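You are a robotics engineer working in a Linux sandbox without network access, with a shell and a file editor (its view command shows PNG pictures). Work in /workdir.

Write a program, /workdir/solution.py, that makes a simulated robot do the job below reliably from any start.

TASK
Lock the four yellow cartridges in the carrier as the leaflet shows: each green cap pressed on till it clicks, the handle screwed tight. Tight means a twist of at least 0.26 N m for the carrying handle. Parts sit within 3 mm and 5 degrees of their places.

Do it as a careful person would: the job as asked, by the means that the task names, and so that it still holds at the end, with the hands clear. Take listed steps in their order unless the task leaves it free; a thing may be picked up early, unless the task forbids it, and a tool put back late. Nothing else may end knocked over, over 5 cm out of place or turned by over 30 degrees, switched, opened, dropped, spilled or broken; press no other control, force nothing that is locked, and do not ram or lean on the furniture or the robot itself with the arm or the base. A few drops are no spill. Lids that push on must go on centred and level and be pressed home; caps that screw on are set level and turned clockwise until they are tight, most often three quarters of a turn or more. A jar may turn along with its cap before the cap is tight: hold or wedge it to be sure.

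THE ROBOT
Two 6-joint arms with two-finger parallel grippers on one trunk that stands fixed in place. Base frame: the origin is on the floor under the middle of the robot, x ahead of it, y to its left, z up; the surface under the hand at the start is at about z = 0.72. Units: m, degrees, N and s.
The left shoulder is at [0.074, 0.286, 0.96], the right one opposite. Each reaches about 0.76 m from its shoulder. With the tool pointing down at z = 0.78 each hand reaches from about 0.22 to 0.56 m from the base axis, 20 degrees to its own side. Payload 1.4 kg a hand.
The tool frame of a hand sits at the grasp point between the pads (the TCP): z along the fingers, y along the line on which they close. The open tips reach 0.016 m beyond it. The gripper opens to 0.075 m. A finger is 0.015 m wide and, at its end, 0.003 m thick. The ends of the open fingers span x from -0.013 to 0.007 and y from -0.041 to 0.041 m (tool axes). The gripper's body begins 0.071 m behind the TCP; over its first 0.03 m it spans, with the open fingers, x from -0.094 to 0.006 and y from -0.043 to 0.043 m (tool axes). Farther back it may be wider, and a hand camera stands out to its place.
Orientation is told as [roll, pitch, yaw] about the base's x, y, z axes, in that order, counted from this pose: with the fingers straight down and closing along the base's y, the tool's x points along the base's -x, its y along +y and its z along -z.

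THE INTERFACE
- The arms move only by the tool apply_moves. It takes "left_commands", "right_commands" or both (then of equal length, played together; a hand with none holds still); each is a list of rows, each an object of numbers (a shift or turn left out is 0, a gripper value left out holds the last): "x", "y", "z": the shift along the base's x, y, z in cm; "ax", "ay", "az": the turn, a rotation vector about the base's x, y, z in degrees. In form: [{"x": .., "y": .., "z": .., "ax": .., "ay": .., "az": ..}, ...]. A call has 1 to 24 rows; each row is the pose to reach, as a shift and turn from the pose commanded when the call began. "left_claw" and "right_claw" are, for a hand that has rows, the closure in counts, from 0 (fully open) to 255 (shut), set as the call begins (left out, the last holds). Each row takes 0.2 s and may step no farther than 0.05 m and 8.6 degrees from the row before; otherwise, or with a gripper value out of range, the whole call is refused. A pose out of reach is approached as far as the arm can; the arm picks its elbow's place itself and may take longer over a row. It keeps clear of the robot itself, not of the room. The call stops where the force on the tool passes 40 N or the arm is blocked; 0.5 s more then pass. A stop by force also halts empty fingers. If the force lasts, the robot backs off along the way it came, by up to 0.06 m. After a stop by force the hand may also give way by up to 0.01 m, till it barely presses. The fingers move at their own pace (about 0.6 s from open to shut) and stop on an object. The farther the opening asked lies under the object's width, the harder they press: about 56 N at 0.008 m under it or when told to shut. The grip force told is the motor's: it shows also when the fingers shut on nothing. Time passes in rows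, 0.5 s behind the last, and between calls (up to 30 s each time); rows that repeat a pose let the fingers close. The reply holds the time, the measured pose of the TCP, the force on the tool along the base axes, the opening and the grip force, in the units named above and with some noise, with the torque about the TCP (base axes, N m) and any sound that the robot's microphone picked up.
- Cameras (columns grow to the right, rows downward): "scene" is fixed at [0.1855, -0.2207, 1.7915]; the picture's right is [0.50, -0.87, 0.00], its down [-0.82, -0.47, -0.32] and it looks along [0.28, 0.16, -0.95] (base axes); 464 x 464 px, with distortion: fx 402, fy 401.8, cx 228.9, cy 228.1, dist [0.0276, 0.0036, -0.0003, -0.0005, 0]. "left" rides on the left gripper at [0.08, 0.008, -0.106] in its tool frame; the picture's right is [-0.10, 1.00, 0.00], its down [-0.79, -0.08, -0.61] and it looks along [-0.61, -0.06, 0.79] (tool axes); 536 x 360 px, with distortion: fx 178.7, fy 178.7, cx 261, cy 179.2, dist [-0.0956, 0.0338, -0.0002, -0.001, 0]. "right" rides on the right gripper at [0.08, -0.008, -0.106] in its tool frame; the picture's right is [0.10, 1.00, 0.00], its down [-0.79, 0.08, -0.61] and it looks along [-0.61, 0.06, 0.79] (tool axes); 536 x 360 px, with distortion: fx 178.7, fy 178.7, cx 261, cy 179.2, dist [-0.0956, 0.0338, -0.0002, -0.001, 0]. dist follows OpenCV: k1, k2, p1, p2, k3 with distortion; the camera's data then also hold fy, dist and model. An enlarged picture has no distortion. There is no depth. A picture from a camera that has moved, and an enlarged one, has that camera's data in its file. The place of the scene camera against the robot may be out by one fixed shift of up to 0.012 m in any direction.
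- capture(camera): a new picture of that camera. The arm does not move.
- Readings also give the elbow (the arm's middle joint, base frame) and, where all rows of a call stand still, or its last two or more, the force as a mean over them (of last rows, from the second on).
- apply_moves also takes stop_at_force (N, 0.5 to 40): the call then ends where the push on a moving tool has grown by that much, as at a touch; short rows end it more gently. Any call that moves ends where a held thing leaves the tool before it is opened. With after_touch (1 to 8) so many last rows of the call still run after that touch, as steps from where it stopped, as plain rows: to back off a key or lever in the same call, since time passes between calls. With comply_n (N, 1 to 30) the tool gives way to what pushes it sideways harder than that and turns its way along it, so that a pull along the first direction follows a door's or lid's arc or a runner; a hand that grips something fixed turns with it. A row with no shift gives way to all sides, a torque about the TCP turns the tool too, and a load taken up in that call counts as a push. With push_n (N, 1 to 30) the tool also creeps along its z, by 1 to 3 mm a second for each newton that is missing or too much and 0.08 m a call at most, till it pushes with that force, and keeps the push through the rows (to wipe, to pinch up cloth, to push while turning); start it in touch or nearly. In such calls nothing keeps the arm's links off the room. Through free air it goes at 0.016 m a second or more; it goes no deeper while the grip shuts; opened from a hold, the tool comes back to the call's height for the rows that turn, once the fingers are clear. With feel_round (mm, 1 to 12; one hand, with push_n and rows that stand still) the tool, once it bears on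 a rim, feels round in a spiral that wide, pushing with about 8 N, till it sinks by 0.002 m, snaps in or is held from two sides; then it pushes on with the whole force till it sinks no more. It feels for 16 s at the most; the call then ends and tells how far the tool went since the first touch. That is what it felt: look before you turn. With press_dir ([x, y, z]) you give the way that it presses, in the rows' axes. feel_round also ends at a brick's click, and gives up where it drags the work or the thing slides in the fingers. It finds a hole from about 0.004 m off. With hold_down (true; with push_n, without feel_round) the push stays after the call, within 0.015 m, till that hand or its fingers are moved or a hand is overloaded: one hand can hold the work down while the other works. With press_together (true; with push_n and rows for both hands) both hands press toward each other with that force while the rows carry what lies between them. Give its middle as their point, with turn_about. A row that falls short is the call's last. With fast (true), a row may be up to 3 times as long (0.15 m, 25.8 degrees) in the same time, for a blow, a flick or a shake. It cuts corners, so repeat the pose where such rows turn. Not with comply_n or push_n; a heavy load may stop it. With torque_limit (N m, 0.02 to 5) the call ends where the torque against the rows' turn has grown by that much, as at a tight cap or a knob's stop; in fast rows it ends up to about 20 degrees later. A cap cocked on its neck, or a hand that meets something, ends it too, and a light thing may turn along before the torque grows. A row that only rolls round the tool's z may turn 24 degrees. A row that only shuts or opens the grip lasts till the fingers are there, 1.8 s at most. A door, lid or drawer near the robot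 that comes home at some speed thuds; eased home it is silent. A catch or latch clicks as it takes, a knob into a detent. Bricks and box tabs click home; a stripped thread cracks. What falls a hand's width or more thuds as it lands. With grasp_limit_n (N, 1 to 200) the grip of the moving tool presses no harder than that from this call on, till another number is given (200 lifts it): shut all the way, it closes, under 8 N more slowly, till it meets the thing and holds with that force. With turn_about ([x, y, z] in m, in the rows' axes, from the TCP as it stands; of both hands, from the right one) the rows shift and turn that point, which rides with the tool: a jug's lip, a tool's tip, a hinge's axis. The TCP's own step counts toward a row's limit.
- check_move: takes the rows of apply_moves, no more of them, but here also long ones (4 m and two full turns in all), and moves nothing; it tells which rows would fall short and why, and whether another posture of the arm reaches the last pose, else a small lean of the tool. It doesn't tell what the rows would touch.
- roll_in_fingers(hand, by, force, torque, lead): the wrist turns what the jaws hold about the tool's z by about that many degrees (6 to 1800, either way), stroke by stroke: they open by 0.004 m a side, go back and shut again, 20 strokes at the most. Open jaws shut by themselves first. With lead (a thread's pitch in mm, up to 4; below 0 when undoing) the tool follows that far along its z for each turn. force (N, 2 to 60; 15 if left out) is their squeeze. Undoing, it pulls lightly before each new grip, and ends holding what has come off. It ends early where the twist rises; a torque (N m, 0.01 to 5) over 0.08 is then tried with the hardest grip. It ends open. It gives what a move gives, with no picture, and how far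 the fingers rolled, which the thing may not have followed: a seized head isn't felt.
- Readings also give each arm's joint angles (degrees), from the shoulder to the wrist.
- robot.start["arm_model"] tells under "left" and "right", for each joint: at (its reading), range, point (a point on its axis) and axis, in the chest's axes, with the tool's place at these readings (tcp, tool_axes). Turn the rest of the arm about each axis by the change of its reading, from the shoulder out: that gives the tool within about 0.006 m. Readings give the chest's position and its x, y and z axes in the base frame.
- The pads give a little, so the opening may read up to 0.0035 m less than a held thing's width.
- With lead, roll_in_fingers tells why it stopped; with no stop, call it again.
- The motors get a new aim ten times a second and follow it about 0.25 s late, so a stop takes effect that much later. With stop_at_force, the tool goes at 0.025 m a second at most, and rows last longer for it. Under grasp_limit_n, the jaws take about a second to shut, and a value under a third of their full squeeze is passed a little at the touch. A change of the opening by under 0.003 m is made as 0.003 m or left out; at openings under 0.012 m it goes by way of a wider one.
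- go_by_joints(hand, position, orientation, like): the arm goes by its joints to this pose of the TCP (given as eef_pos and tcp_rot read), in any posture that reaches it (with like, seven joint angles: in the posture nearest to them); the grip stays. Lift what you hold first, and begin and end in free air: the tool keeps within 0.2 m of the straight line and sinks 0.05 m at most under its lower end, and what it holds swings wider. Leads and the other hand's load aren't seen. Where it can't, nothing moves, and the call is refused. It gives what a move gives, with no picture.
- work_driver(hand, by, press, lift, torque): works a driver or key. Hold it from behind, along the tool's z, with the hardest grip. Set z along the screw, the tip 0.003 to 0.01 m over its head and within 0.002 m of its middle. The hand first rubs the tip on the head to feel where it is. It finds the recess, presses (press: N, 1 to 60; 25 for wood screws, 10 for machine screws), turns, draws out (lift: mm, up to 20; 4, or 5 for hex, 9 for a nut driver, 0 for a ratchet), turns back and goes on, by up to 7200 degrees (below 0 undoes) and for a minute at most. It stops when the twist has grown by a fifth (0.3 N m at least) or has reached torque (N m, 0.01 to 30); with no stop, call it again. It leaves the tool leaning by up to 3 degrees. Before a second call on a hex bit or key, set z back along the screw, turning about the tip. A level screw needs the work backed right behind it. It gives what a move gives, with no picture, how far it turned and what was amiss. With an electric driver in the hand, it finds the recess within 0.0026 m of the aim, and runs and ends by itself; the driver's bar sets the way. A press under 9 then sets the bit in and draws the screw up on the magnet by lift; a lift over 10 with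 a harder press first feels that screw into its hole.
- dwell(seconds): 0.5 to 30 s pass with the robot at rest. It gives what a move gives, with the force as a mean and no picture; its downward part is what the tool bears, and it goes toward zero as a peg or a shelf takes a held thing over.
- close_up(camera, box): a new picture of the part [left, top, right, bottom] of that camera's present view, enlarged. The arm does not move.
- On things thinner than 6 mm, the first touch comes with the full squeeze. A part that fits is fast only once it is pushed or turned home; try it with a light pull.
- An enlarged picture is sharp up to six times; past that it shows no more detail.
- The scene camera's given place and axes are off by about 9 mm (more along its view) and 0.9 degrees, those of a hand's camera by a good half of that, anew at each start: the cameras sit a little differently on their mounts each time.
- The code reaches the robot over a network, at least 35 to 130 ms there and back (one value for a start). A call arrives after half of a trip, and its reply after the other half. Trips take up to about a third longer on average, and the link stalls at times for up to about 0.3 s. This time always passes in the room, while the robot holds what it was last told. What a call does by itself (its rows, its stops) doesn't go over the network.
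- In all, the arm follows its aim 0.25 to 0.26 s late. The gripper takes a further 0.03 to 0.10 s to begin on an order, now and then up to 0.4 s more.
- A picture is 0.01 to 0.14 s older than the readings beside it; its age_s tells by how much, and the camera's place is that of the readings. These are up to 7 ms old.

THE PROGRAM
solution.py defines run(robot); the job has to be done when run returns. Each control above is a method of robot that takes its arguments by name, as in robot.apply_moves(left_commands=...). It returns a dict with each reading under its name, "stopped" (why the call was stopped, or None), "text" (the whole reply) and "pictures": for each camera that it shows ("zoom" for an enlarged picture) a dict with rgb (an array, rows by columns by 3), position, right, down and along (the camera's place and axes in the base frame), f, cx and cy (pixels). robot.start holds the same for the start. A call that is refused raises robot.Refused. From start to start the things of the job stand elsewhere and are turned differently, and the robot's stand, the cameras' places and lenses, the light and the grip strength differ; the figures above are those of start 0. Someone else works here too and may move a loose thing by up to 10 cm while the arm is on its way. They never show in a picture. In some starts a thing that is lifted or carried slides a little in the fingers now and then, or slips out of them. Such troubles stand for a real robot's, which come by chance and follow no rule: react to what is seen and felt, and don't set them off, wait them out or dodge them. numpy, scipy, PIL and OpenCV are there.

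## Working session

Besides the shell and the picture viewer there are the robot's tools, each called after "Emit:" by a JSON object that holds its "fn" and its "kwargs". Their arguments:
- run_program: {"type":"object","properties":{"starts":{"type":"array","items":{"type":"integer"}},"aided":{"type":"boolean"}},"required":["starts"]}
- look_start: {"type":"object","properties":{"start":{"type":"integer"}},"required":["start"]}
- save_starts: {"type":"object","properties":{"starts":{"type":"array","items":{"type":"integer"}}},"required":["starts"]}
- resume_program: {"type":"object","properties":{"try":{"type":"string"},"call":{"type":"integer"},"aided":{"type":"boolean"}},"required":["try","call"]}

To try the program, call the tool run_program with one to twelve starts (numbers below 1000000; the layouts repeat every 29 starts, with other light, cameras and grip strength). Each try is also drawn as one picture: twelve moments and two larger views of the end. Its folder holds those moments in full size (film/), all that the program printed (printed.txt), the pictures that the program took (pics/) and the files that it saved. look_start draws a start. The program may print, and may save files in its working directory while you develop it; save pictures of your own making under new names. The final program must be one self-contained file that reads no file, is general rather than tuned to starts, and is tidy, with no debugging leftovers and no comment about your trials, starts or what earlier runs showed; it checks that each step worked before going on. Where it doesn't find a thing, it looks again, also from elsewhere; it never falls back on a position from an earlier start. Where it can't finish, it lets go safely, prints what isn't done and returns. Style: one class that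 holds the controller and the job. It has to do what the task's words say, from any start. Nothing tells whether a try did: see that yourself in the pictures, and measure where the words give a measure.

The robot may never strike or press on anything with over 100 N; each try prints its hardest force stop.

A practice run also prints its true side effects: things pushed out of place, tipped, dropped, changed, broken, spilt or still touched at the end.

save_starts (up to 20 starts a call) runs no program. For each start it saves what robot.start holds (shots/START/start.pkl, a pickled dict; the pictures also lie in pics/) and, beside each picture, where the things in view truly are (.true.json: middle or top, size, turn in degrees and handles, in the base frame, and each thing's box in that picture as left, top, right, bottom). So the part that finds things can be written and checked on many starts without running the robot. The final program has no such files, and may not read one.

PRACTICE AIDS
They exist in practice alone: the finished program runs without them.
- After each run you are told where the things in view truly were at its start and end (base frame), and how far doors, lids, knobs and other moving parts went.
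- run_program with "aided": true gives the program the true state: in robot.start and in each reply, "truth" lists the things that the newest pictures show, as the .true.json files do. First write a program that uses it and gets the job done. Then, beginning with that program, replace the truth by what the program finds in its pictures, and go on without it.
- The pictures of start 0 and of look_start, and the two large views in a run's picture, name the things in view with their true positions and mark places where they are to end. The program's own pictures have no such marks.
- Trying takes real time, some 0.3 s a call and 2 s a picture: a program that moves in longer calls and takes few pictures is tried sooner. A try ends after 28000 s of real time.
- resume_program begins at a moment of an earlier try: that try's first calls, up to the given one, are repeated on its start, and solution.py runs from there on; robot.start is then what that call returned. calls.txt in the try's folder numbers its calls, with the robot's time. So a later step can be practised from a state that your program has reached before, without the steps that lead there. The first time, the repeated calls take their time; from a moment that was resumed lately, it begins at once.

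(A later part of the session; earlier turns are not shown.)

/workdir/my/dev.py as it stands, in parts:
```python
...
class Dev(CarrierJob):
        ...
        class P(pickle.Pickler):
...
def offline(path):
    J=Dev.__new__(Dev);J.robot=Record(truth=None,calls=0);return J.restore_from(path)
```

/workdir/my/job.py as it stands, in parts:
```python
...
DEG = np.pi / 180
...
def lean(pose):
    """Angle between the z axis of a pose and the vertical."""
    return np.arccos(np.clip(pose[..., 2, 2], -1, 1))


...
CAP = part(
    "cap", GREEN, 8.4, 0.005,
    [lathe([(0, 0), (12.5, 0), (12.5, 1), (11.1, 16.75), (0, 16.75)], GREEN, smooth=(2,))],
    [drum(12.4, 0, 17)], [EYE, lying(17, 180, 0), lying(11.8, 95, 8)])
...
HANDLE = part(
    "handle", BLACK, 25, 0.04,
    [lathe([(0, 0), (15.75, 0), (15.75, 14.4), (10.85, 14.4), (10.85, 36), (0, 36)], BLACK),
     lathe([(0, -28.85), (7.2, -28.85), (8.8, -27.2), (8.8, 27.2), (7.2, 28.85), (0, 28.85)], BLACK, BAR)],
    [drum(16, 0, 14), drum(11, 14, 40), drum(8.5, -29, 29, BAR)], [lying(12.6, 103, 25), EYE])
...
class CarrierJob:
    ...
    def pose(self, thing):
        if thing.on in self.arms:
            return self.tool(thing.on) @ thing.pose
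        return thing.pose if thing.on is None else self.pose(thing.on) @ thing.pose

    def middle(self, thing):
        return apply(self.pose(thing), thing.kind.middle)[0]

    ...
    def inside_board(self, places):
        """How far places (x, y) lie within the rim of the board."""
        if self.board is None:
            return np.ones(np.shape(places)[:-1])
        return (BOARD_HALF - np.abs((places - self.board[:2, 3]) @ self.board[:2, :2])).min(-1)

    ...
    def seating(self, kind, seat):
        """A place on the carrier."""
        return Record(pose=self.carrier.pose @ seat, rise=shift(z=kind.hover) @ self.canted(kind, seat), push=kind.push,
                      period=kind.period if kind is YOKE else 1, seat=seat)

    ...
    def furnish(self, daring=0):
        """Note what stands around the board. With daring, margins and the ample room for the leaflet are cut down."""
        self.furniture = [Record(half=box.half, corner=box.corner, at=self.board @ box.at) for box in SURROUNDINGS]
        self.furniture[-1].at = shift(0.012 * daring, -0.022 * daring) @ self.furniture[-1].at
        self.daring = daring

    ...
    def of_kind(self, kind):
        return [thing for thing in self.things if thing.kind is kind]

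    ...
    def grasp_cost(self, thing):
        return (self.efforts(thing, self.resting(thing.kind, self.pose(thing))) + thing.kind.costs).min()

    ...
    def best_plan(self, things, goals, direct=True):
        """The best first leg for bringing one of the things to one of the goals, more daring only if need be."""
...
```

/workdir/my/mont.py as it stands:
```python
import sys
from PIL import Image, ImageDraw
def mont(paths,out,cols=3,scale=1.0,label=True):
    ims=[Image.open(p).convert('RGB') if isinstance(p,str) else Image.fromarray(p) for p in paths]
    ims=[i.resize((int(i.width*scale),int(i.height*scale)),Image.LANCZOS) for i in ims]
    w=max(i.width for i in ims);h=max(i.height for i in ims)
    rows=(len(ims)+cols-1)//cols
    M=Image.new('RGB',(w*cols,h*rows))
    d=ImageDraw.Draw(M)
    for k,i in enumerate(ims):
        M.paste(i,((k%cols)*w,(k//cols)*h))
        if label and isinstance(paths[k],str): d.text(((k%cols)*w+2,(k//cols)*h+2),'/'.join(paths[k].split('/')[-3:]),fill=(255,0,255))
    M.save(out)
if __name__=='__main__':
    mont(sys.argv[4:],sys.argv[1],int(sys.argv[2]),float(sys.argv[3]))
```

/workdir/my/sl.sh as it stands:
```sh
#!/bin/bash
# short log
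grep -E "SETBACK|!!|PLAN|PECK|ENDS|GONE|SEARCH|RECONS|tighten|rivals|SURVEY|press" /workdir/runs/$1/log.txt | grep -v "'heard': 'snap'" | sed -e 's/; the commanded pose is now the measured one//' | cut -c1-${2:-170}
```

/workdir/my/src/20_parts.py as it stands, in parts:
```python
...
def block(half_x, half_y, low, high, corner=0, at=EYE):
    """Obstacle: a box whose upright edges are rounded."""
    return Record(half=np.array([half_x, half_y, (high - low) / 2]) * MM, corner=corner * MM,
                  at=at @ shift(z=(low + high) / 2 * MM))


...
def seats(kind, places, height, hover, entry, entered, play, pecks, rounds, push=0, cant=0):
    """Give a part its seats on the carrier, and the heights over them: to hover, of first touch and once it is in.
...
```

Emit:
{"fn": "run_program", "kwargs": {"starts": [31,39,41,42,43,61,64,73], "aided": true}}

```text
start 31: the program ran to its end; ended at 802 s after 558 calls; force stops 0; side effects: none; picture: runs/041_start31/film.png
truly, at the start (base frame, m): yellow gas cartridge middle [0.515, 0.147, 0.83], turned 89.0 degrees; yellow gas cartridge middle [0.48, 0.326, 0.83], turned -61.0 degrees; yellow gas cartridge middle [0.352, 0.071, 0.83], turned 49.0 degrees; yellow gas cartridge middle [0.256, 0.215, 0.83], turned 7.0 degrees; yoke plate middle [0.435, -0.415, 0.76], turned -90.0 degrees; carrying handle middle [0.545, 0.036, 0.748], turned 63.0 degrees; green stem cap middle [0.41, -0.267, 0.744], turned -39.0 degrees; green stem cap middle [0.227, -0.092, 0.744], turned -167.0 degrees; green stem cap middle [0.498, -0.278, 0.744], turned 106.0 degrees; green stem cap middle [0.264, -0.2, 0.744], turned -80.0 degrees; carrier base middle [0.405, -0.08, 0.843], turned -90.0 degrees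; cartridge board middle [0.385, -0.08, 0.733], turned -90.0 degrees; carrier leaflet middle [0.678, -0.255, 0.853], turned -93.0 degrees
truly, at the end (base frame, m): yellow gas cartridge middle [0.366, -0.04, 0.838], turned 78.0 degrees; yellow gas cartridge middle [0.365, -0.121, 0.838], turned -118.0 degrees; yellow gas cartridge middle [0.446, -0.041, 0.838], turned 45.0 degrees; yellow gas cartridge middle [0.445, -0.12, 0.838], turned 37.0 degrees; yoke plate middle [0.405, -0.079, 0.928], turned -89.0 degrees; carrying handle middle [0.405, -0.08, 0.965], turned 32.0 degrees; green stem cap middle [0.366, -0.04, 0.933], turned -9.0 degrees; green stem cap middle [0.446, -0.041, 0.933], turned 144.0 degrees; green stem cap middle [0.365, -0.121, 0.933], turned 141.0 degrees; green stem cap middle [0.445, -0.12, 0.933], turned -127.0 degrees; carrier base middle [0.405, -0.08, 0.843], turned -90.0 degrees; cartridge board middle [0.385, -0.08, 0.733], turned -90.0 degrees
Done: all parts fitted, handle tight.

start 39: the program ran to its end; ended at 752 s after 499 calls; force stops 1, the hardest at 40 N; side effects: none; picture: runs/041_start39/film.png
truly, at the start (base frame, m): yellow gas cartridge middle [0.504, 0.116, 0.83], turned -110.0 degrees; yellow gas cartridge middle [0.543, 0.268, 0.83], turned 83.0 degrees; yellow gas cartridge middle [0.262, -0.109, 0.83], turned -86.0 degrees; yellow gas cartridge middle [0.382, 0.206, 0.83], turned -60.0 degrees; yoke plate middle [0.435, -0.415, 0.76], turned -90.0 degrees; carrying handle middle [0.478, -0.203, 0.748], turned 12.0 degrees; green stem cap middle [0.522, -0.103, 0.744], turned -114.0 degrees; green stem cap middle [0.242, -0.258, 0.744], turned -100.0 degrees; green stem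 cap middle [0.285, -0.236, 0.744], turned -100.0 degrees; green stem cap middle [0.405, -0.292, 0.744], turned -138.0 degrees; carrier base middle [0.405, -0.08, 0.843], turned -90.0 degrees; cartridge board middle [0.385, -0.08, 0.733], turned -90.0 degrees; carrier leaflet middle [0.681, -0.33, 0.853], turned -90.0 degrees
truly, at the end (base frame, m): yellow gas cartridge middle [0.365, -0.041, 0.838], turned -115.0 degrees; yellow gas cartridge middle [0.365, -0.12, 0.838], turned 163.0 degrees; yellow gas cartridge middle [0.445, -0.041, 0.838], turned -86.0 degrees; yellow gas cartridge middle [0.445, -0.12, 0.838], turned -31.0 degrees; yoke plate middle [0.406, -0.08, 0.928], turned -92.0 degrees; carrying handle middle [0.405, -0.08, 0.965], turned 80.0 degrees; green stem cap middle [0.445, -0.041, 0.933], turned -61.0 degrees; green stem cap middle [0.445, -0.12, 0.933], turned -145.0 degrees; green stem cap middle [0.365, -0.041, 0.933], turned -114.0 degrees; green stem cap middle [0.365, -0.12, 0.933], turned -103.0 degrees; carrier base middle [0.405, -0.08, 0.843], turned -90.0 degrees; cartridge board middle [0.385, -0.08, 0.733], turned -90.0 degrees
Done: all parts fitted, handle tight.

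start 41: the program ran to its end; ended at 724 s after 500 calls; force stops 0; side effects: none; picture: runs/041_start41/film.png
truly, at the start (base frame, m): yellow gas cartridge middle [0.275, 0.126, 0.83], turned -149.0 degrees; yellow gas cartridge middle [0.436, 0.385, 0.83], turned 70.0 degrees; yellow gas cartridge middle [0.26, -0.03, 0.83], turned 25.0 degrees; yellow gas cartridge middle [0.408, 0.143, 0.83], turned 20.0 degrees; yoke plate middle [0.435, -0.365, 0.76], turned -90.0 degrees; carrying handle middle [0.379, -0.188, 0.748], turned 31.0 degrees; green stem cap middle [0.498, -0.25, 0.744], turned -135.0 degrees; green stem cap middle [0.297, -0.15, 0.744], turned -52.0 degrees; green stem cap middle [0.492, -0.149, 0.744], turned 60.0 degrees; green stem cap middle [0.545, -0.355, 0.744], turned 8.0 degrees; carrier base middle [0.405, -0.03, 0.843], turned -90.0 degrees; cartridge board middle [0.385, -0.03, 0.733], turned -90.0 degrees; carrier leaflet middle [0.77, -0.193, 0.853], turned -102.0 degrees
truly, at the end (base frame, m): yellow gas cartridge middle [0.365, 0.01, 0.838], turned -145.0 degrees; yellow gas cartridge middle [0.446, 0.01, 0.838], turned -41.0 degrees; yellow gas cartridge middle [0.445, -0.069, 0.838], turned -46.0 degrees; yellow gas cartridge middle [0.366, -0.07, 0.838], turned -1.0 degrees; yoke plate middle [0.405, -0.029, 0.928], turned -90.0 degrees; carrying handle middle [0.405, -0.03, 0.965], turned 127.0 degrees; green stem cap middle [0.445, -0.069, 0.933], turned -66.0 degrees; green stem cap middle [0.365, 0.01, 0.933], turned -23.0 degrees; green stem cap middle [0.366, -0.07, 0.933], turned 78.0 degrees; green stem cap middle [0.446, 0.01, 0.933], turned 48.0 degrees; carrier base middle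 [0.405, -0.03, 0.843], turned -90.0 degrees; cartridge board middle [0.385, -0.03, 0.733], turned -90.0 degrees
Done: all parts fitted, handle tight.

start 42: the program crashed; ended at 884 s after 636 calls; force stops 1, the hardest at 40 N; side effects: none; picture: runs/041_start42/film.png
truly, at the start (base frame, m): yellow gas cartridge middle [0.447, 0.19, 0.83], turned -62.0 degrees; yellow gas cartridge middle [0.345, 0.293, 0.83], turned 109.0 degrees; yellow gas cartridge middle [0.295, 0.185, 0.83], turned 118.0 degrees; yellow gas cartridge middle [0.37, 0.412, 0.83], turned -50.0 degrees; yoke plate middle [0.435, -0.315, 0.76], turned -90.0 degrees; carrying handle middle [0.567, -0.03, 0.739], turned 86.0 degrees; green stem cap middle [0.334, -0.098, 0.744], turned 48.0 degrees; green stem cap middle [0.532, -0.205, 0.744], turned -12.0 degrees; green stem cap middle [0.545, 0.091, 0.744], turned 25.0 degrees; green stem cap middle [0.421, -0.141, 0.744], turned 29.0 degrees; carrier base middle [0.405, 0.02, 0.843], turned -90.0 degrees; cartridge board middle [0.385, 0.02, 0.733], turned -90.0 degrees
truly, at the end (base frame, m): yellow gas cartridge middle [0.446, -0.02, 0.838], turned -16.0 degrees; yellow gas cartridge middle [0.366, 0.06, 0.838], turned 79.0 degrees; yellow gas cartridge middle [0.365, -0.02, 0.838], turned 93.0 degrees; yellow gas cartridge middle [0.446, 0.059, 0.838], turned -162.0 degrees; yoke plate middle [0.405, 0.02, 0.928], turned -90.0 degrees; carrying handle middle [0.567, -0.03, 0.739], turned 86.0 degrees; green stem cap middle [0.446, -0.02, 0.933], turned 7.0 degrees; green stem cap middle [0.366, 0.06, 0.933], turned -18.0 degrees; green stem cap middle [0.446, 0.059, 0.933], turned 31.0 degrees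; green stem cap middle [0.365, -0.02, 0.933], turned 51.0 degrees; carrier base middle [0.405, 0.02, 0.843], turned -90.0 degrees; cartridge board middle [0.385, 0.02, 0.733], turned -90.0 degrees; carrier leaflet middle [0.768, -0.132, 0.853], turned -91.0 degrees
Setback: the cap doesn't go into its seat
Setback: no handle can be seen and grasped
Setback: the handle isn't where it was
Setback: no handle can be seen and grasped
Setback: the handle isn't where it was
Setback: no handle can be seen and grasped
Setback: no handle can be seen and grasped
Setback: no handle can be seen and grasped
Setback: no handle can be seen and grasped
Traceback (most recent call last):
  File "/workdir/my/job.py", line 1987, in attempt
    step()
    ~~~~^^
  File "/workdir/my/job.py", line 1965, in work
    self.fit(kind, seats)
    ~~~~~~~~^^^^^^^^^^^^^
  File "/workdir/my/job.py", line 1847, in fit
    arm, seat, spin = self.fetch(kind, seats)
                      ~~~~~~~~~~^^^^^^^^^^^^^
  File "/workdir/my/job.py", line 1827, in fetch
    plan = self.choose(kind, [self.seating(kind, seat) for seat in seats])
  File "/workdir/my/job.py", line 1820, in choose
    raise RuntimeError(f"no {kind.name} can be seen and grasped")
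RuntimeError: no handle can be seen and grasped

During handling of the above exception, another exception occurred:

Traceback (most recent call last):
  File "solution.py", line 5, in run
    try: J.run()
         ~~~~~^^
  File "/workdir/my/job.py", line 2005, in run
    if not (self.attempt(self.work) or any(self.attempt(self.recover, self.work) for _ in range(MOST_SETBACKS))):
                                       ~~~^^^^^^^^^^^^^^^^^^^^^^^^^^^^^^^^^^^^^^^^^^^^^^^^^^^^^^^^^^^^^^^^^^^^^
  File "/workdir/my/job.py", line 2005, in <genexpr>
    if not (self.attempt(self.work) or any(self.attempt(self.recover, self.work) for _ in range(MOST_SETBACKS))):
                                           ~~~~~~~~~~~~^^^^^^^^^^^^^^^^^^^^^^^^^
  File "/workdir/my/job.py", line 1990, in attempt
    self.note("setback")
    ~~~~~~~~~^^^^^^^^^^^
  File "/workdir/my/dev.py", line 83, in note
    if s.nset>s.most: raise SystemError('too many setbacks')
                      ^^^^^^^^^^^^^^^^^^^^^^^^^^^^^^^^^^^^^^
SystemError: too many setbacks

start 43: the program ran to its end; ended at 780 s after 530 calls; force stops 0; side effects: none; picture: runs/041_start43/film.png
truly, at the start (base frame, m): yellow gas cartridge middle [0.451, 0.116, 0.83], turned -34.0 degrees; yellow gas cartridge middle [0.393, 0.235, 0.83], turned 9.0 degrees; yellow gas cartridge middle [0.321, 0.106, 0.83], turned 24.0 degrees; yellow gas cartridge middle [0.21, 0.145, 0.83], turned -64.0 degrees; yoke plate middle [0.385, -0.415, 0.76], turned -90.0 degrees; carrying handle middle [0.512, 0.017, 0.739], turned 66.0 degrees; green stem cap middle [0.202, -0.196, 0.744], turned 150.0 degrees; green stem cap middle [0.496, -0.096, 0.744], turned 25.0 degrees; green stem cap middle [0.209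, 0.024, 0.744], turned 3.0 degrees; green stem cap middle [0.287, -0.218, 0.744], turned 37.0 degrees; carrier base middle [0.355, -0.08, 0.843], turned -90.0 degrees; cartridge board middle [0.335, -0.08, 0.733], turned -90.0 degrees; carrier leaflet middle [0.686, -0.26, 0.853], turned -101.0 degrees
truly, at the end (base frame, m): yellow gas cartridge middle [0.316, -0.119, 0.838], turned -57.0 degrees; yellow gas cartridge middle [0.396, -0.121, 0.838], turned 39.0 degrees; yellow gas cartridge middle [0.397, -0.041, 0.838], turned 9.0 degrees; yellow gas cartridge middle [0.317, -0.039, 0.838], turned -100.0 degrees; yoke plate middle [0.357, -0.08, 0.928], turned -91.0 degrees; carrying handle middle [0.356, -0.08, 0.965], turned 30.0 degrees; green stem cap middle [0.396, -0.121, 0.933], turned -48.0 degrees; green stem cap middle [0.397, -0.041, 0.933], turned -5.0 degrees; green stem cap middle [0.316, -0.119, 0.933], turned 127.0 degrees; green stem cap middle [0.317, -0.039, 0.933], turned 132.0 degrees; carrier base middle [0.356, -0.08, 0.843], turned -91.0 degrees; cartridge board middle [0.335, -0.08, 0.733], turned -90.0 degrees
Setback: the cartridge slipped out of the fingers
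Done: all parts fitted, handle tight.

start 61: the program ran to its end; ended at 851 s after 590 calls; force stops 0; side effects: none; picture: runs/041_start61/film.png
truly, at the start (base frame, m): yellow gas cartridge middle [0.481, 0.422, 0.83], turned -8.0 degrees; yellow gas cartridge middle [0.468, 0.114, 0.768], turned 74.0 degrees; yellow gas cartridge middle [0.225, 0.193, 0.83], turned 166.0 degrees; yellow gas cartridge middle [0.326, 0.439, 0.83], turned -110.0 degrees; yoke plate middle [0.385, -0.315, 0.76], turned -90.0 degrees; carrying handle middle [0.226, -0.124, 0.748], turned -31.0 degrees; green stem cap middle [0.408, -0.101, 0.744], turned 99.0 degrees; green stem cap middle [0.482, -0.193, 0.744], turned -154.0 degrees; green stem cap middle [0.469, -0.032, 0.744], turned -167.0 degrees; green stem cap middle [0.221, -0.008, 0.744], turned 3.0 degrees; carrier base middle [0.355, 0.02, 0.843], turned -90.0 degrees; cartridge board middle [0.335, 0.02, 0.733], turned -90.0 degrees; carrier leaflet middle [0.66, -0.196, 0.853], turned -87.0 degrees
truly, at the end (base frame, m): yellow gas cartridge middle [0.395, 0.06, 0.838], turned -128.0 degrees; yellow gas cartridge middle [0.316, 0.06, 0.838], turned 79.0 degrees; yellow gas cartridge middle [0.315, -0.02, 0.838], turned 125.0 degrees; yellow gas cartridge middle [0.395, -0.021, 0.838], turned 174.0 degrees; yoke plate middle [0.355, 0.021, 0.928], turned 0.0 degrees; carrying handle middle [0.355, 0.02, 0.965], turned 115.0 degrees; green stem cap middle [0.395, -0.021, 0.933], turned 34.0 degrees; green stem cap middle [0.315, -0.02, 0.933], turned -175.0 degrees; green stem cap middle [0.395, 0.06, 0.933], turned -167.0 degrees; green stem cap middle [0.316, 0.06, 0.933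], turned -36.0 degrees; carrier base middle [0.355, 0.02, 0.843], turned -90.0 degrees; cartridge board middle [0.335, 0.02, 0.733], turned -90.0 degrees
Done: all parts fitted, handle tight.

start 64: the program ran to its end; ended at 853 s after 569 calls; force stops 0; side effects: none; picture: runs/041_start64/film.png
truly, at the start (base frame, m): yellow gas cartridge middle [0.523, 0.207, 0.83], turned 46.0 degrees; yellow gas cartridge middle [0.686, 0.34, 0.753], turned -93.0 degrees; yellow gas cartridge middle [0.315, 0.14, 0.83], turned -12.0 degrees; yellow gas cartridge middle [0.433, 0.376, 0.83], turned 125.0 degrees; yoke plate middle [0.435, -0.365, 0.76], turned -90.0 degrees; carrying handle middle [0.43, 0.104, 0.748], turned -139.0 degrees; green stem cap middle [0.527, -0.03, 0.744], turned 179.0 degrees; green stem cap middle [0.524, -0.144, 0.744], turned 129.0 degrees; green stem cap middle [0.266, 0.007, 0.744], turned -11.0 degrees; green stem cap middle [0.322, -0.143, 0.744], turned -174.0 degrees; carrier base middle [0.405, -0.03, 0.843], turned -90.0 degrees; cartridge board middle [0.385, -0.03, 0.733], turned -90.0 degrees
truly, at the end (base frame, m): yellow gas cartridge middle [0.445, 0.01, 0.838], turned -43.0 degrees; yellow gas cartridge middle [0.366, -0.07, 0.838], turned 38.0 degrees; yellow gas cartridge middle [0.446, -0.069, 0.838], turned 20.0 degrees; yellow gas cartridge middle [0.366, 0.01, 0.838], turned 84.0 degrees; yoke plate middle [0.406, -0.029, 0.928], turned -88.0 degrees; carrying handle middle [0.405, -0.03, 0.965], turned -28.0 degrees; green stem cap middle [0.446, -0.069, 0.933], turned 97.0 degrees; green stem cap middle [0.366, -0.07, 0.933], turned 177.0 degrees; green stem cap middle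 [0.366, 0.01, 0.933], turned 15.0 degrees; green stem cap middle [0.445, 0.01, 0.933], turned 176.0 degrees; carrier base middle [0.405, -0.03, 0.843], turned -90.0 degrees; cartridge board middle [0.385, -0.03, 0.733], turned -90.0 degrees
Done: all parts fitted, handle tight.

start 73: the program crashed; ended at 1048 s after 402 calls; force stops 0; side effects: none; picture: runs/041_start73/film.png
truly, at the start (base frame, m): yellow gas cartridge middle [0.578, 0.16, 0.83], turned -23.0 degrees; yellow gas cartridge middle [0.617, 0.277, 0.83], turned -10.0 degrees; yellow gas cartridge middle [0.38, 0.174, 0.83], turned 19.0 degrees; yellow gas cartridge middle [0.458, 0.278, 0.83], turned -153.0 degrees; yoke plate middle [0.535, -0.315, 0.76], turned -90.0 degrees; carrying handle middle [0.346, -0.176, 0.748], turned 90.0 degrees; green stem cap middle [0.41, -0.2, 0.744], turned 81.0 degrees; green stem cap middle [0.62, -0.068, 0.744], turned 4.0 degrees; green stem cap middle [0.492, 0.149, 0.744], turned -145.0 degrees; green stem cap middle [0.697, 0.068, 0.729], turned 99.0 degrees; carrier base middle [0.505, 0.02, 0.843], turned -90.0 degrees; cartridge board middle [0.485, 0.02, 0.733], turned -90.0 degrees
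truly, at the end (base frame, m): yellow gas cartridge middle [0.465, -0.02, 0.838], turned -1.0 degrees; yellow gas cartridge middle [0.465, 0.059, 0.838], turned -40.0 degrees; yellow gas cartridge middle [0.545, -0.021, 0.838], turned 48.0 degrees; yellow gas cartridge middle [0.544, 0.061, 0.839], turned 129.0 degrees; yoke plate middle [0.504, 0.02, 0.928], turned -90.0 degrees; carrying handle middle [0.346, -0.176, 0.748], turned 90.0 degrees; green stem cap middle [0.465, -0.02, 0.933], turned 105.0 degrees; green stem cap middle [0.545, -0.021, 0.933], turned 20.0 degrees; green stem cap middle [0.465, 0.059, 0.933], turned -177.0 degrees; green stem cap middle [0.776, 0.092, 0.729], turned 93.0 degrees; carrier base middle [0.505, 0.019, 0.843], turned -90.0 degrees; cartridge board middle [0.485, 0.02, 0.733], turned -90.0 degrees
Setback: the cap isn't where it was
Setback: no cap can be seen and grasped
Setback: no cap can be seen and grasped
Setback: no cap can be seen and grasped
Setback: no cap can be seen and grasped
Setback: no cap can be seen and grasped
Setback: no cap can be seen and grasped
Setback: no cap can be seen and grasped
Setback: no cap can be seen and grasped
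Traceback (most recent call last):
  File "/workdir/my/job.py", line 1987, in attempt
    step()
    ~~~~^^
  File "/workdir/my/job.py", line 1965, in work
    self.fit(kind, seats)
    ~~~~~~~~^^^^^^^^^^^^^
  File "/workdir/my/job.py", line 1847, in fit
    arm, seat, spin = self.fetch(kind, seats)
                      ~~~~~~~~~~^^^^^^^^^^^^^
  File "/workdir/my/job.py", line 1827, in fetch
    plan = self.choose(kind, [self.seating(kind, seat) for seat in seats])
  File "/workdir/my/job.py", line 1820, in choose
    raise RuntimeError(f"no {kind.name} can be seen and grasped")
RuntimeError: no cap can be seen and grasped

During handling of the above exception, another exception occurred:

Traceback (most recent call last):
  File "solution.py", line 5, in run
    try: J.run()
         ~~~~~^^
  File "/workdir/my/job.py", line 2005, in run
    if not (self.attempt(self.work) or any(self.attempt(self.recover, self.work) for _ in range(MOST_SETBACKS))):
                                       ~~~^^^^^^^^^^^^^^^^^^^^^^^^^^^^^^^^^^^^^^^^^^^^^^^^^^^^^^^^^^^^^^^^^^^^^
  File "/workdir/my/job.py", line 2005, in <genexpr>
    if not (self.attempt(self.work) or any(self.attempt(self.recover, self.work) for _ in range(MOST_SETBACKS))):
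                                           ~~~~~~~~~~~~^^^^^^^^^^^^^^^^^^^^^^^^^
  File "/workdir/my/job.py", line 1990, in attempt
    self.note("setback")
    ~~~~~~~~~^^^^^^^^^^^
  File "/workdir/my/dev.py", line 83, in note
    if s.nset>s.most: raise SystemError('too many setbacks')
                      ^^^^^^^^^^^^^^^^^^^^^^^^^^^^^^^^^^^^^^
SystemError: too many setbacks
```

```bash
cd /workdir/my; ./sl.sh 041_start42 150 | grep -v rivals | cut -c1-170 | head -90; echo; ./sl.sh 041_start39 150 | grep -E '!!|SETB|PECK'
```

```text
SURVEY []
#26 t43 PLAN cartridge at[456.4 188.8 816.1] right cost 0.4 w65 tilt 50 -> seat[454.1 -22.5 742. ] lean 0
   #52 t105 press at[-1.   4.3  1.4] lean[ 0.3 -0.8] F[-10.4  -2.7   0.1]
   #53 t109 press at[-0.6  3.7  1.8] lean[ 0.3 -0.8] F[-4.1 -1.1  0.1]
#58 t113 PLAN cartridge at[379.  412.4 816.2] left cost 0.5 w65 tilt 50 -> seat[455.3  55.8 741.9] lean 0
   #85 t152 press at[0.6 2.3 3.5] lean[-0.1  0.3] F[6.  1.9 3.5]
   #86 t156 press at[1. 2. 3.] lean[-0.1  0.3] F[-0.6  0.4  1.1]
#91 t161 PLAN cartridge at[353.7 291.3 816.3] left cost 0.1 w65 tilt 30 -> seat[374.4  57.4 742. ] lean 0
   #118 t202 press at[0.2 0.5 1.9] lean[ 0.  -0.1] F[0.9 0.  2.4]
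   #119 t206 press at[ 0.5 -0.7  1.7] lean[-0.1  0.1] F[-3.4  4.1  0.6]
#124 t210 PLAN cartridge at[303.4 182.8 816.3] right cost 0.7 w65 tilt 40 -> seat[374.5 -22.7 742.3] lean 0
   #153 t249 press at[1.2 2.2 1.1] lean[-0.2 -0.3] F[-7.3 -6.2  0.2]
   #154 t253 press at[2.4 1.7 1.1] lean[-0.4 -0.4] F[-5.  -4.3  1.4]
#159 t257 PLAN yoke plate at[ 445.8 -318.2  754.2] right cost 1.0 w30 tilt 35 -> seat[414.2  16.2 914.8] lean 0
  #178 t274 RECONSIDERED yoke plate 0.39->0.95 err[-0.3  0.2 -0.9] true[ -3.  -4. 232.] tilt 0.5/1 yaw -86.0
#195 t292 PLAN cap at[ 431.3 -143.7  742.8] right cost 2.0 w23 tilt 20 -> seat[374.7 -22.9 923.9] lean 0
  #198 t300 ENDS votes 0.99 axis[-0.  0.] err[ 1.  -0.1 -0.4] true[  16. -161.    0.] tilt 0.0/0 yaw 29.0
  #204 t304 ENDS votes 1.94 axis[-0.  0.] err[ 1.  -0.2 -0.4] true[  16. -161.    0.] tilt 0.1/0 yaw 29.0
   #224 t326 press at[-0.2  0.4 -0.6] lean[0.1 0.2] F[-5.3 -4.6 -4.1]
#229 t329 PLAN cap at[ 542.6 -207.9  742.8] right cost 2.2 w23 tilt 25 -> seat[373.5  56.6 923.8] lean 0
  #233 t336 ENDS votes 1.00 axis[-0.  0.] err[ 0.9 -0.  -0.5] true[ 127. -225.    0.] tilt 0.0/0 yaw -12.0
  #240 t341 ENDS votes 1.80 axis[-0. -0.] err[ 0.8  1.  -0.5] true[ 127. -225.    0.] tilt 0.0/0 yaw -12.0
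   #266 t368 press at[ 0.8 -0.2 -0.1] lean[0.2 0.5] F[ -8.9 -12.2  -4.6]
#271 t372 PLAN cap at[554.9  89.1 741.6] left cost 2.4 w23 tilt 25 -> seat[454.6 -22.7 923.9] lean 0
  #276 t381 ENDS votes 1.00 axis[0. 0.] err[ 0.5 -0.2 -1.7] true[140.  71.   0.] tilt 0.1/0 yaw 25.0
  #279 t382 ENDS votes 2.00 axis[0. 0.] err[ 0.4 -0.1 -1.6] true[140.  71.   0.] tilt 0.1/0 yaw 25.0
   #294 t401 press at[ 0.2 -0.   0. ] lean[ 0.  -0.1] F[-7.7  6.3 -4.7]
  #294 t401 PECK aim[0. 0.] touched[ 0.2 -0. ] h0.0
   #299 t410 press at[ 0.6 -0.8  0.4] lean[-0.4  0.1] F[-4.4  4.  -2.7]
  #299 t410 PECK aim[-1.2  0.2] touched[-0.8 -0.6] h0.4
   #312 t424 press at[-0.7 -1.9 -1.4] lean[ 0.2 -0.1] F[-0.8  1.2 -0.2]
  #312 t424 PECK aim[-0.2  1.2] touched[-1.3 -0.3] h-1.4
   !! #321 {'stopped': 'stopped in row 10 (left hand): the arm was blocked'}
   #321 t436 press at[ 3.2 -3.2  1.1] lean[-1.   0.9] F[-1.1  1.4  1.1]
  #321 t436 PECK aim[0.  1.5] touched[ 3.3 -0.7] h1.1
   !! #332 {'stopped': 'stopped in row 9 (left hand): the arm was blocked'}
   #332 t447 press at[ 0.4 -3.4  2. ] lean[-0.4  0.7] F[-0.5  1.2  0.4]
  #332 t447 PECK aim[0.2 1.2] touched[-0.5 -0.3] h2.0
   !! #345 {'stopped': 'stopped in row 8 (left hand): the force on the tool passed its limit at 40 N (the readings are from after the stop)'}
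   #345 t460 press at[ 0.5 -1.8  0.2] lean[0.  0.7] F[-0.7  0.2  1.3]
  #345 t460 PECK aim[0.8 1.2] touched[0.4 1.9] h0.2
   !! #354 {'stopped': 'stopped in row 9 (left hand): the arm was blocked'}
   #354 t471 press at[ 4.2 -2.5 -1.7] lean[-1.   0.6] F[-0.2  0.1  1.6]
  #354 t471 PECK aim[1.5 0. ] touched[ 4.9 -0.3] h-1.7
   !! #361 {'stopped': 'stopped in row 9 (left hand): the arm was blocked'}
   #361 t481 press at[ 3.5 -2.   1.1] lean[-1.   0.6] F[0.3 0.9 0.7]
  #361 t481 PECK aim[1.5 0. ] touched[2.9 0.3] h1.1
   !! #374 {'stopped': 'stopped in row 9 (left hand): the arm was blocked'}
   #374 t493 press at[ 3.9 -3.1  1.8] lean[-1.5  0.7] F[ 0.7 -0.1  1.3]
  #374 t493 PECK aim[ 1. -1.] touched[ 2.2 -1.9] h1.8
   !! #385 {'stopped': 'stopped in row 9 (left hand): the arm was blocked'}
   #385 t505 press at[ 4.3 -2.6  1.9] lean[-1.1  1. ] F[-0.7  0.9  0.4]
  #385 t505 PECK aim[1.  0.5] touched[2.2 0.4] h1.9
   !! #395 {'stopped': 'stopped in row 9 (left hand): the arm was blocked'}
   #395 t516 press at[ 3.4 -3.1  1.7] lean[-1.4 -0.2] F[-0.6  0.1  0. ]
  #395 t516 PECK aim[ 0.5 -1.2] touched[ 0.3 -1.7] h1.7
   !! #409 {'stopped': 'stopped in row 9 (left hand): the arm was blocked'}
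   #409 t531 press at[ 6.3 -3.5  1.2] lean[-1.   1.2] F[ 0.5 -0.1  1.2]
  #409 t531 PECK aim[-1.   1.2] touched[1.8 0.5] h1.2
  #419 t541 PECK aim[-0.8  1. ] touched[-4.2  4. ] h6.9
   !! #430 {'stopped': 'stopped in row 9 (left hand): the arm was blocked'}
   #430 t553 press at[ 4.4 -4.8  1.6] lean[-1.8  1. ] F[0.1 0.5 0.7]
  #430 t553 PECK aim[-0.8  1. ] touched[ 0.4 -1.9] h1.6
   !! #446 {'stopped': 'stopped in row 9 (left hand): the arm was blocked'}
   #446 t568 press at[ 6.3 -3.7  2. ] lean[-1.5  0.6] F[1.  0.2 1.5]
  #446 t568 PECK aim[-0.5  1. ] touched[2.1 0.3] h2.0
  #455 t578 PECK aim[-0.5  1. ] touched[-4.9  4.7] h8.1
#458 t580 SETBACK the cap doesn't go into its seat
  #473 t594 ENDS votes 2.03 axis[0. 0.] err[-1.7  1.1  0.1] true[  1. 223.   0.] tilt 0.0/0 yaw 52.0
#473 t594 PLAN cap at[414.5 241.  743.4] left cost 2.0 w23 tilt 20 -> seat[455.2  57.  923.8] lean 0
  #477 t598 ENDS votes 2.43 axis[0. 0.] err[-1.2  0.6  0.1] true[  1. 223.   0.] tilt 0.0/0 yaw 52.0
  #483 t602 ENDS votes 2.88 axis[0. 0.] err[-1.3  1.3  0.1] true[  1. 223.   0.] tilt 0.0/0 yaw 52.0
   #496 t618 press at[ 1.3  1.3 -0.3] lean[-0.  -0.1] F[-7.4  3.5 -4. ]
#501 t621 PLAN cap at[ 344.  -101.5  743.1] right cost 2.4 w23 tilt 30 -> seat[455.2 -21.9 923.9] lean 0
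  #506 t628 ENDS votes 0.87 axis[-0.  0.] err[-0.3 -0.7 -0.2] true[ -71. -118.    0.] tilt 0.0/0 yaw 48.0
  #511 t632 ENDS votes 1.54 axis[-0.  0.] err[ 0.4 -0.7 -0.2] true[ -71. -118.    0.] tilt 0.0/0 yaw 48.0
   #526 t651 press at[ 0.9  0.  -0.6] lean[-0.2  0. ] F[1.1 1.6 1.8]
#547 t688 SETBACK no handle can be seen and grasped
#548 t688 PLAN handle at[558.1 -71.9 759.6] right cost 17.4 w32 tilt 170 -> stop[ 393.6 -145.5  770.9] lean 119
#552 t703 SETBACK the handle isn't where it was
#572 t745 SETBACK no handle can be seen and grasped
#573 t745 PLAN handle at[604.1 -12.  732.6] left cost 21.0 w32 tilt 140 -> stop[ 282.8 -128.9  753.2] lean 103
#578 t764 SETBACK the handle isn't where it was
#594 t796 SETBACK no handle can be seen and grasped
#598 t806 SEARCH lost []
#613 t835 SETBACK no handle can be seen and grasped
#617 t846 SEARCH lost []
#632 t876 SETBACK no handle can be seen and grasped
#636 t884 SETBACK no handle can be seen and grasped

   !! #52 {'stopped': 'stopped in row 9 (right hand): the force on the tool passed its limit at 40 N (the readings are from after the stop)'}
  #188 t294 PECK aim[0. 0.] touched[1.2 2.3] h36.2
  #339 t471 PECK aim[0. 0.] touched[1.4 0.1] h2.4
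   !! #491 {'stopped': 'stopped in row 3 (right hand): the torque grew by the amount asked'}
   !! #493 {'stopped': 'stopped in row 18 (right hand): the torque grew by the amount asked'}
```

```bash
cd /workdir/my; grep -E "SETBACK|PLAN|GONE|ENDS|look cap|SURVEY" ../runs/041_start73/log.txt | cut -c1-190 | head -60
```

```text
SURVEY []
#26 t44 PLAN cap at[601.5 -74.5 743. ] right cost 6.2 w23 tilt 30 -> stop[325.  60. 735.] lean 0
  #30 t67 look cap m0.98 p0.93 err[ 0.2 -0.8  0.2] true[115. -88.   0.] tilt 0.0/0 yaw 4.0
  #30 t67 ENDS votes 1.00 axis[0. 0.] err[ 0.2 -0.8  0.2] true[115. -88.   0.] tilt 0.0/0 yaw 4.0
  #34 t70 look cap m1.00 p0.90 err[-0.5 -0.9  0.1] true[115. -88.   0.] tilt 0.0/0 yaw 4.0
  #34 t70 ENDS votes 1.71 axis[-0. -0.] err[-0.5 -0.9  0.1] true[115. -88.   0.] tilt 0.0/0 yaw 4.0
  #41 t76 look cap m1.00 p0.92 err[-1.3 -1.   0.1] true[110. -89.  31.] tilt 0.8/2 yaw 2.0 hand[ 4.7  0.1 20.5]
  #44 t82 look cap m1.00 p0.93 err[-1.6 -0.9  1.1] true[-156.   53.   32.] tilt 0.7/1 yaw 37.0 hand[ 4.7  0.1 20.3]
  #53 t91 look cap m1.00 p0.90 err[-1.8 -1.1  0.8] true[-162.   48.    0.] tilt 0.0/0 yaw 37.0
  #53 t91 ENDS votes 2.71 axis[0. 0.] err[-1.8 -1.1  0.8] true[-162.   48.    0.] tilt 0.0/0 yaw 37.0
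#53 t91 PLAN cartridge at[363.2 169.3 816.1] right cost 0.6 w65 tilt 50 -> seat[528.3 -26.6 742.1] lean 0
#90 t145 PLAN cartridge at[440.9 272.3 816.5] left cost 1.0 w65 tilt 50 -> seat[528.3  52.  742. ] lean 0
#127 t199 PLAN cartridge at[600.4 271.  816.4] left cost 0.1 w65 tilt 40 -> seat[447.3  53.1 742.1] lean 0
#165 t258 PLAN cartridge at[560.7 153.3 816.3] left cost 1.6 w65 tilt 60 -> seat[447.5 -27.7 742.2] lean 0
#204 t316 PLAN yoke plate at[ 517.9 -322.7  753.3] right cost 1.1 w30 tilt 40 -> seat[486.7  12.6 914.9] lean 0
#249 t366 PLAN cap at[ 392.4 -207.4  743.1] right cost 1.9 w23 tilt 20 -> seat[447.2 -26.7 923.9] lean 0
  #252 t374 look cap m0.98 p0.91 err[ 0.  -2.5 -0.2] true[ -95. -219.    0.] tilt 0.0/0 yaw 81.0
  #252 t374 ENDS votes 1.00 axis[0. 0.] err[ 0.  -2.5 -0.2] true[ -95. -219.    0.] tilt 0.0/0 yaw 81.0
  #255 t376 look cap m1.00 p0.88 err[-0.5 -2.  -0.2] true[ -95. -219.    0.] tilt 0.0/0 yaw 81.0
  #255 t376 ENDS votes 1.53 axis[0. 0.] err[-0.5 -2.  -0.2] true[ -95. -219.    0.] tilt 0.0/0 yaw 81.0
  #261 t382 look cap m0.97 p0.94 err[-0.2 -1.7 -0.2] true[ -95. -220.   37.] tilt 0.6/2 yaw 82.0 hand[ 4.6 -0.  22.5]
  #264 t386 look cap m0.95 p0.98 err[ 0.3  0.  -0.1] true[-42. -40. 219.] tilt 0.5/1 yaw 102.0 hand[ 4.7  0.  22.3]
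  #274 t399 look cap m0.67 p1.00 err[-0.1 -0.7  0.4] true[-40. -39. 189.] tilt 0.4/0 yaw 105.0
#274 t399 PLAN cap at[474.4 142.2 743. ] left cost 2.0 w23 tilt 20 -> seat[447.4  52.9 923.8] lean 0
  #279 t408 look cap m1.00 p0.94 err[-0.1 -0.7 -0.3] true[-13. 130.   0.] tilt 0.0/0 yaw -145.0
  #279 t408 ENDS votes 0.82 axis[-0.  0.] err[-0.1 -0.7 -0.3] true[-13. 130.   0.] tilt 0.0/0 yaw -145.0
  #286 t413 look cap m1.00 p0.92 err[-0.3 -0.2 -0.3] true[-13. 130.   0.] tilt 0.0/0 yaw -145.0
  #286 t413 ENDS votes 1.82 axis[-0.  0.] err[-0.3 -0.2 -0.3] true[-13. 130.   0.] tilt 0.0/0 yaw -145.0
  #292 t419 look cap m1.00 p0.95 err[-0.3 -0.7 -0.5] true[-13. 132.  34.] tilt 0.7/1 yaw -145.0 hand[ 5.5  0.5 23.6]
  #295 t423 look cap m0.76 p1.00 err[ 0.3 -0.9  0.7] true[-41.  44. 218.] tilt 0.4/0 yaw -174.0 hand[ 5.7  0.5 23.4]
  #307 t438 look cap m0.39 p1.00 err[-0.3 -0.2 -0. ] true[-40.  40. 189.] tilt 0.1/0 yaw -177.0
#307 t438 PLAN cap at[325.5  61.5 742.5] right cost 2.6 w23 tilt 35 -> seat[527.6 -26.4 923.9] lean 0
  #312 t447 look cap m1.00 p0.88 err[ 0.1 -0.9 -0.8] true[-162.   49.    0.] tilt 0.0/0 yaw 37.0
  #312 t447 ENDS votes 3.71 axis[0. 0.] err[ 0.1 -0.9 -0.8] true[-162.   49.    0.] tilt 0.0/0 yaw 37.0
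  #316 t450 look cap m0.98 p0.88 err[-0.1 -0.9 -0.8] true[-162.   49.    0.] tilt 0.0/0 yaw 37.0
  #316 t450 ENDS votes 4.63 axis[0. 0.] err[-0.1 -0.9 -0.8] true[-162.   49.    0.] tilt 0.0/0 yaw 37.0
  #321 t454 look cap m1.00 p0.93 err[ 0.2  0.6 -0.6] true[-163.   49.   35.] tilt 0.6/1 yaw 36.0 hand[ 8.   0.2 21.7]
  #324 t459 look cap m0.93 p0.90 err[1.  0.9 0. ] true[ 37. -38. 221.] tilt 0.5/1 yaw 22.0 hand[ 8.3  0.2 21.3] BAD carrier 0.42/4/p0.49
  #335 t472 look cap m1.00 p0.99 err[ 0.1 -0.  -0.2] true[ 40. -40. 189.] tilt 0.3/0 yaw 20.0
  #339 t508 ENDS votes 1.00 axis[-0.  0.] err[ 0.5  1.1 -0.9] true[192.  49. -15.] tilt 180.0/180 yaw 99.0
#339 t508 PLAN cap at[679.8  62.1 728.6] left cost 31.9 w23 tilt 132 -> stop[415.  368.  747.5] lean 95
  #343 t542 look cap m0.98 p0.89 err[-0.7 -0.6 -0.9] true[192.  49. -15.] tilt 180.0/180 yaw 99.0
  #343 t542 ENDS votes 1.19 axis[-0.  0.] err[-0.7 -0.6 -0.9] true[192.  49. -15.] tilt 180.0/180 yaw 99.0
  #346 t544 look cap m0.00 p0.00 err[-79.7 -24.4  -0.9] true[271.  73. -15.] tilt 180.0/180 yaw 93.0
#346 t544 SETBACK the cap isn't where it was
  #350 t578 ENDS votes 0.89 axis[-0.8  0.6] err[-2.8  3.5  2.8] true[271.  73. -15.] tilt 95.3/180 yaw 93.0
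  #353 t609 ENDS votes 1.76 axis[-0.8  0.6] err[-3.   3.4  2.8] true[271.  73. -15.] tilt 96.2/180 yaw 93.0
#353 t609 SETBACK no cap can be seen and grasped
  #357 t640 ENDS votes 0.94 axis[-0.7  0.7] err[-3.8  0.7  2.7] true[271.  73. -15.] tilt 98.0/180 yaw 93.0
  #360 t672 ENDS votes 1.93 axis[-0.7  0.7] err[-3.5  1.1  2.7] true[271.  73. -15.] tilt 99.0/180 yaw 93.0
#360 t672 SETBACK no cap can be seen and grasped
  #364 t703 ENDS votes 0.96 axis[-0.  0.] err[-0.1 -1.  -0.9] true[271.  73. -15.] tilt 180.0/180 yaw 93.0
  #367 t734 ENDS votes 1.96 axis[-0. -0.] err[-0.1 -0.6 -0.9] true[271.  73. -15.] tilt 180.0/180 yaw 93.0
#367 t734 SETBACK no cap can be seen and grasped
  #371 t766 ENDS votes 1.00 axis[-0. -0.] err[ 0.4  0.3 -0.9] true[271.  73. -15.] tilt 180.0/180 yaw 93.0
  #374 t797 ENDS votes 2.00 axis[-0.  0.] err[ 0.3  0.4 -0.9] true[271.  73. -15.] tilt 179.9/180 yaw 93.0
#374 t797 SETBACK no cap can be seen and grasped
  #378 t828 ENDS votes 0.91 axis[-0.7  0.7] err[-3.7  3.9  2.8] true[271.  73. -15.] tilt 97.4/180 yaw 93.0
  #381 t859 ENDS votes 1.88 axis[-0.7  0.7] err[-3.7  3.8  2.7] true[271.  73. -15.] tilt 98.9/180 yaw 93.0
#381 t859 SETBACK no cap can be seen and grasped
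```

```bash
cd /workdir/my; grep -E "rivals|SURVEY" ../runs/041_start42/log.txt | head -5 | cut -c1-260; for r in ../runs/0[2-4]*_start13 ../runs/0[2-4]*_start42; do echo $r; grep -E "PLAN handle" $r/log.txt | head -3 | cut -c1-150; done; cat > t_42.py <<'EOF'
from dev import *
import dev,glob
dev.log=lambda *a:print(*a)
J=offline(sorted(glob.glob(f'/workdir/runs/{sys.argv[1]}/at*.pkl'))[0]);J.reply={'time':0}
thing=J.of_kind(HANDLE)[0];P=J.pose(thing);print(J.middle(thing)*1000,lean(P)/DEG,P[:3,2],P[:3,0],(J.middle(thing)-J.carrier.pose[:3,3])*1000,J.inside_board(J.middle(thing)[:2]))
for d in range(4):
    J.furnish(daring=d);now,things=J.grasp_cost(thing),J.things
    J.things=[o for o in things if o.kind is CAP or o is thing]
    J.furniture+=[block(81,81,0,30,35,J.carrier.pose),block(75,75,0,200,20,J.carrier.pose)]
    later,J.things=J.grasp_cost(thing),things;print(d,now,later)
J.furnish();p=J.best_plan([thing],[J.seating(thing.kind,thing.kind.seats[-1])],direct=False);print(p and (p.cost,p.arm.name,p.width))
EOF
OMP_NUM_THREADS=1 python3 t_42.py 041_start42
```

```text
  #26 t43 rivals handle ['m0.41 f736 ax[-0.5 -0.8]', 'm0.42 f1173 ax[-0.5  0.8]', 'm0.49 f1214 ax[ 1.  -0.2]', 'm0.41 f621 ax[-1.  -0.2]', 'm0.42 f801 ax[ 0.6 -0.7]', 'm0.35 f935 ax[0. 0.]', 'm0.35 f433 ax[0. 0.]']
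  #26 t43 rivals handle ['m0.39 f534 ax[0.5 0.8]', 'm0.35 f563 ax[-0.6  0.7]', 'm0.41 f738 ax[-0.8  0.5]', 'm0.50 f1140 ax[ 1.  -0.2]', 'm0.35 f715 ax[0. 0.]', 'm0.35 f536 ax[0. 0.]']
  #26 t43 rivals handle ['m0.31 f346 ax[-1.  0.]', 'm0.18 f325 ax[ 0.3 -0.9]', 'm0.22 f251 ax[0.8 0.5]', 'm0.28 f457 ax[-1.  -0.2]', 'm0.22 f123 ax[0. 1.]', 'm0.27 f414 ax[0. 0.]', 'm0.00 f-71 ax[0. 0.]']
  #26 t43 rivals handle ['m0.34 f167 ax[-1.  0.]', 'm0.18 f209 ax[0.5 0.8]', 'm0.20 f115 ax[ 0.5 -0.8]', 'm0.31 f269 ax[-1.  -0.2]', 'm0.13 f11 ax[-0.8  0.5]', 'm0.26 f165 ax[0. 0.]', 'm0.00 f-52 ax[0. 0.]']
  #26 t43 rivals handle ['m0.15 f210 ax[0.3 0.9]', 'm0.00 f-131 ax[ 0. -1.]', 'm0.16 f125 ax[-0.9 -0.3]', 'm0.00 f-479 ax[ 0.3 -0.9]', 'm0.00 f-353 ax[-0.8  0.5]', 'm0.20 f316 ax[0. 0.]', 'm0.16 f337 ax[0. 0.]']
../runs/035_start13
#26 t42 PLAN handle at[580.3 -42.6 736.9] right cost 16.4 w32 tilt 170 -> stop[ 278.2 -217.8  772.3] lean 134
#417 t539 PLAN handle at[ 278.2 -210.7  747.2] right cost 3.6 w32 tilt 90 -> seat[417.6   9.7 945.7] lean 0
../runs/041_start42
#548 t688 PLAN handle at[558.1 -71.9 759.6] right cost 17.4 w32 tilt 170 -> stop[ 393.6 -145.5  770.9] lean 119
#573 t745 PLAN handle at[604.1 -12.  732.6] left cost 21.0 w32 tilt 140 -> stop[ 282.8 -128.9  753.2] lean 103
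[581.5 -31.4 729.2] 133.7628425104964 [ 0.7 -0.3 -0.7] [ 0.3  1.  -0.1] [167.5 -48.9  -5.4] -0.022369739641865394
0 inf inf
1 inf inf
2 inf inf
3 inf inf
None
```

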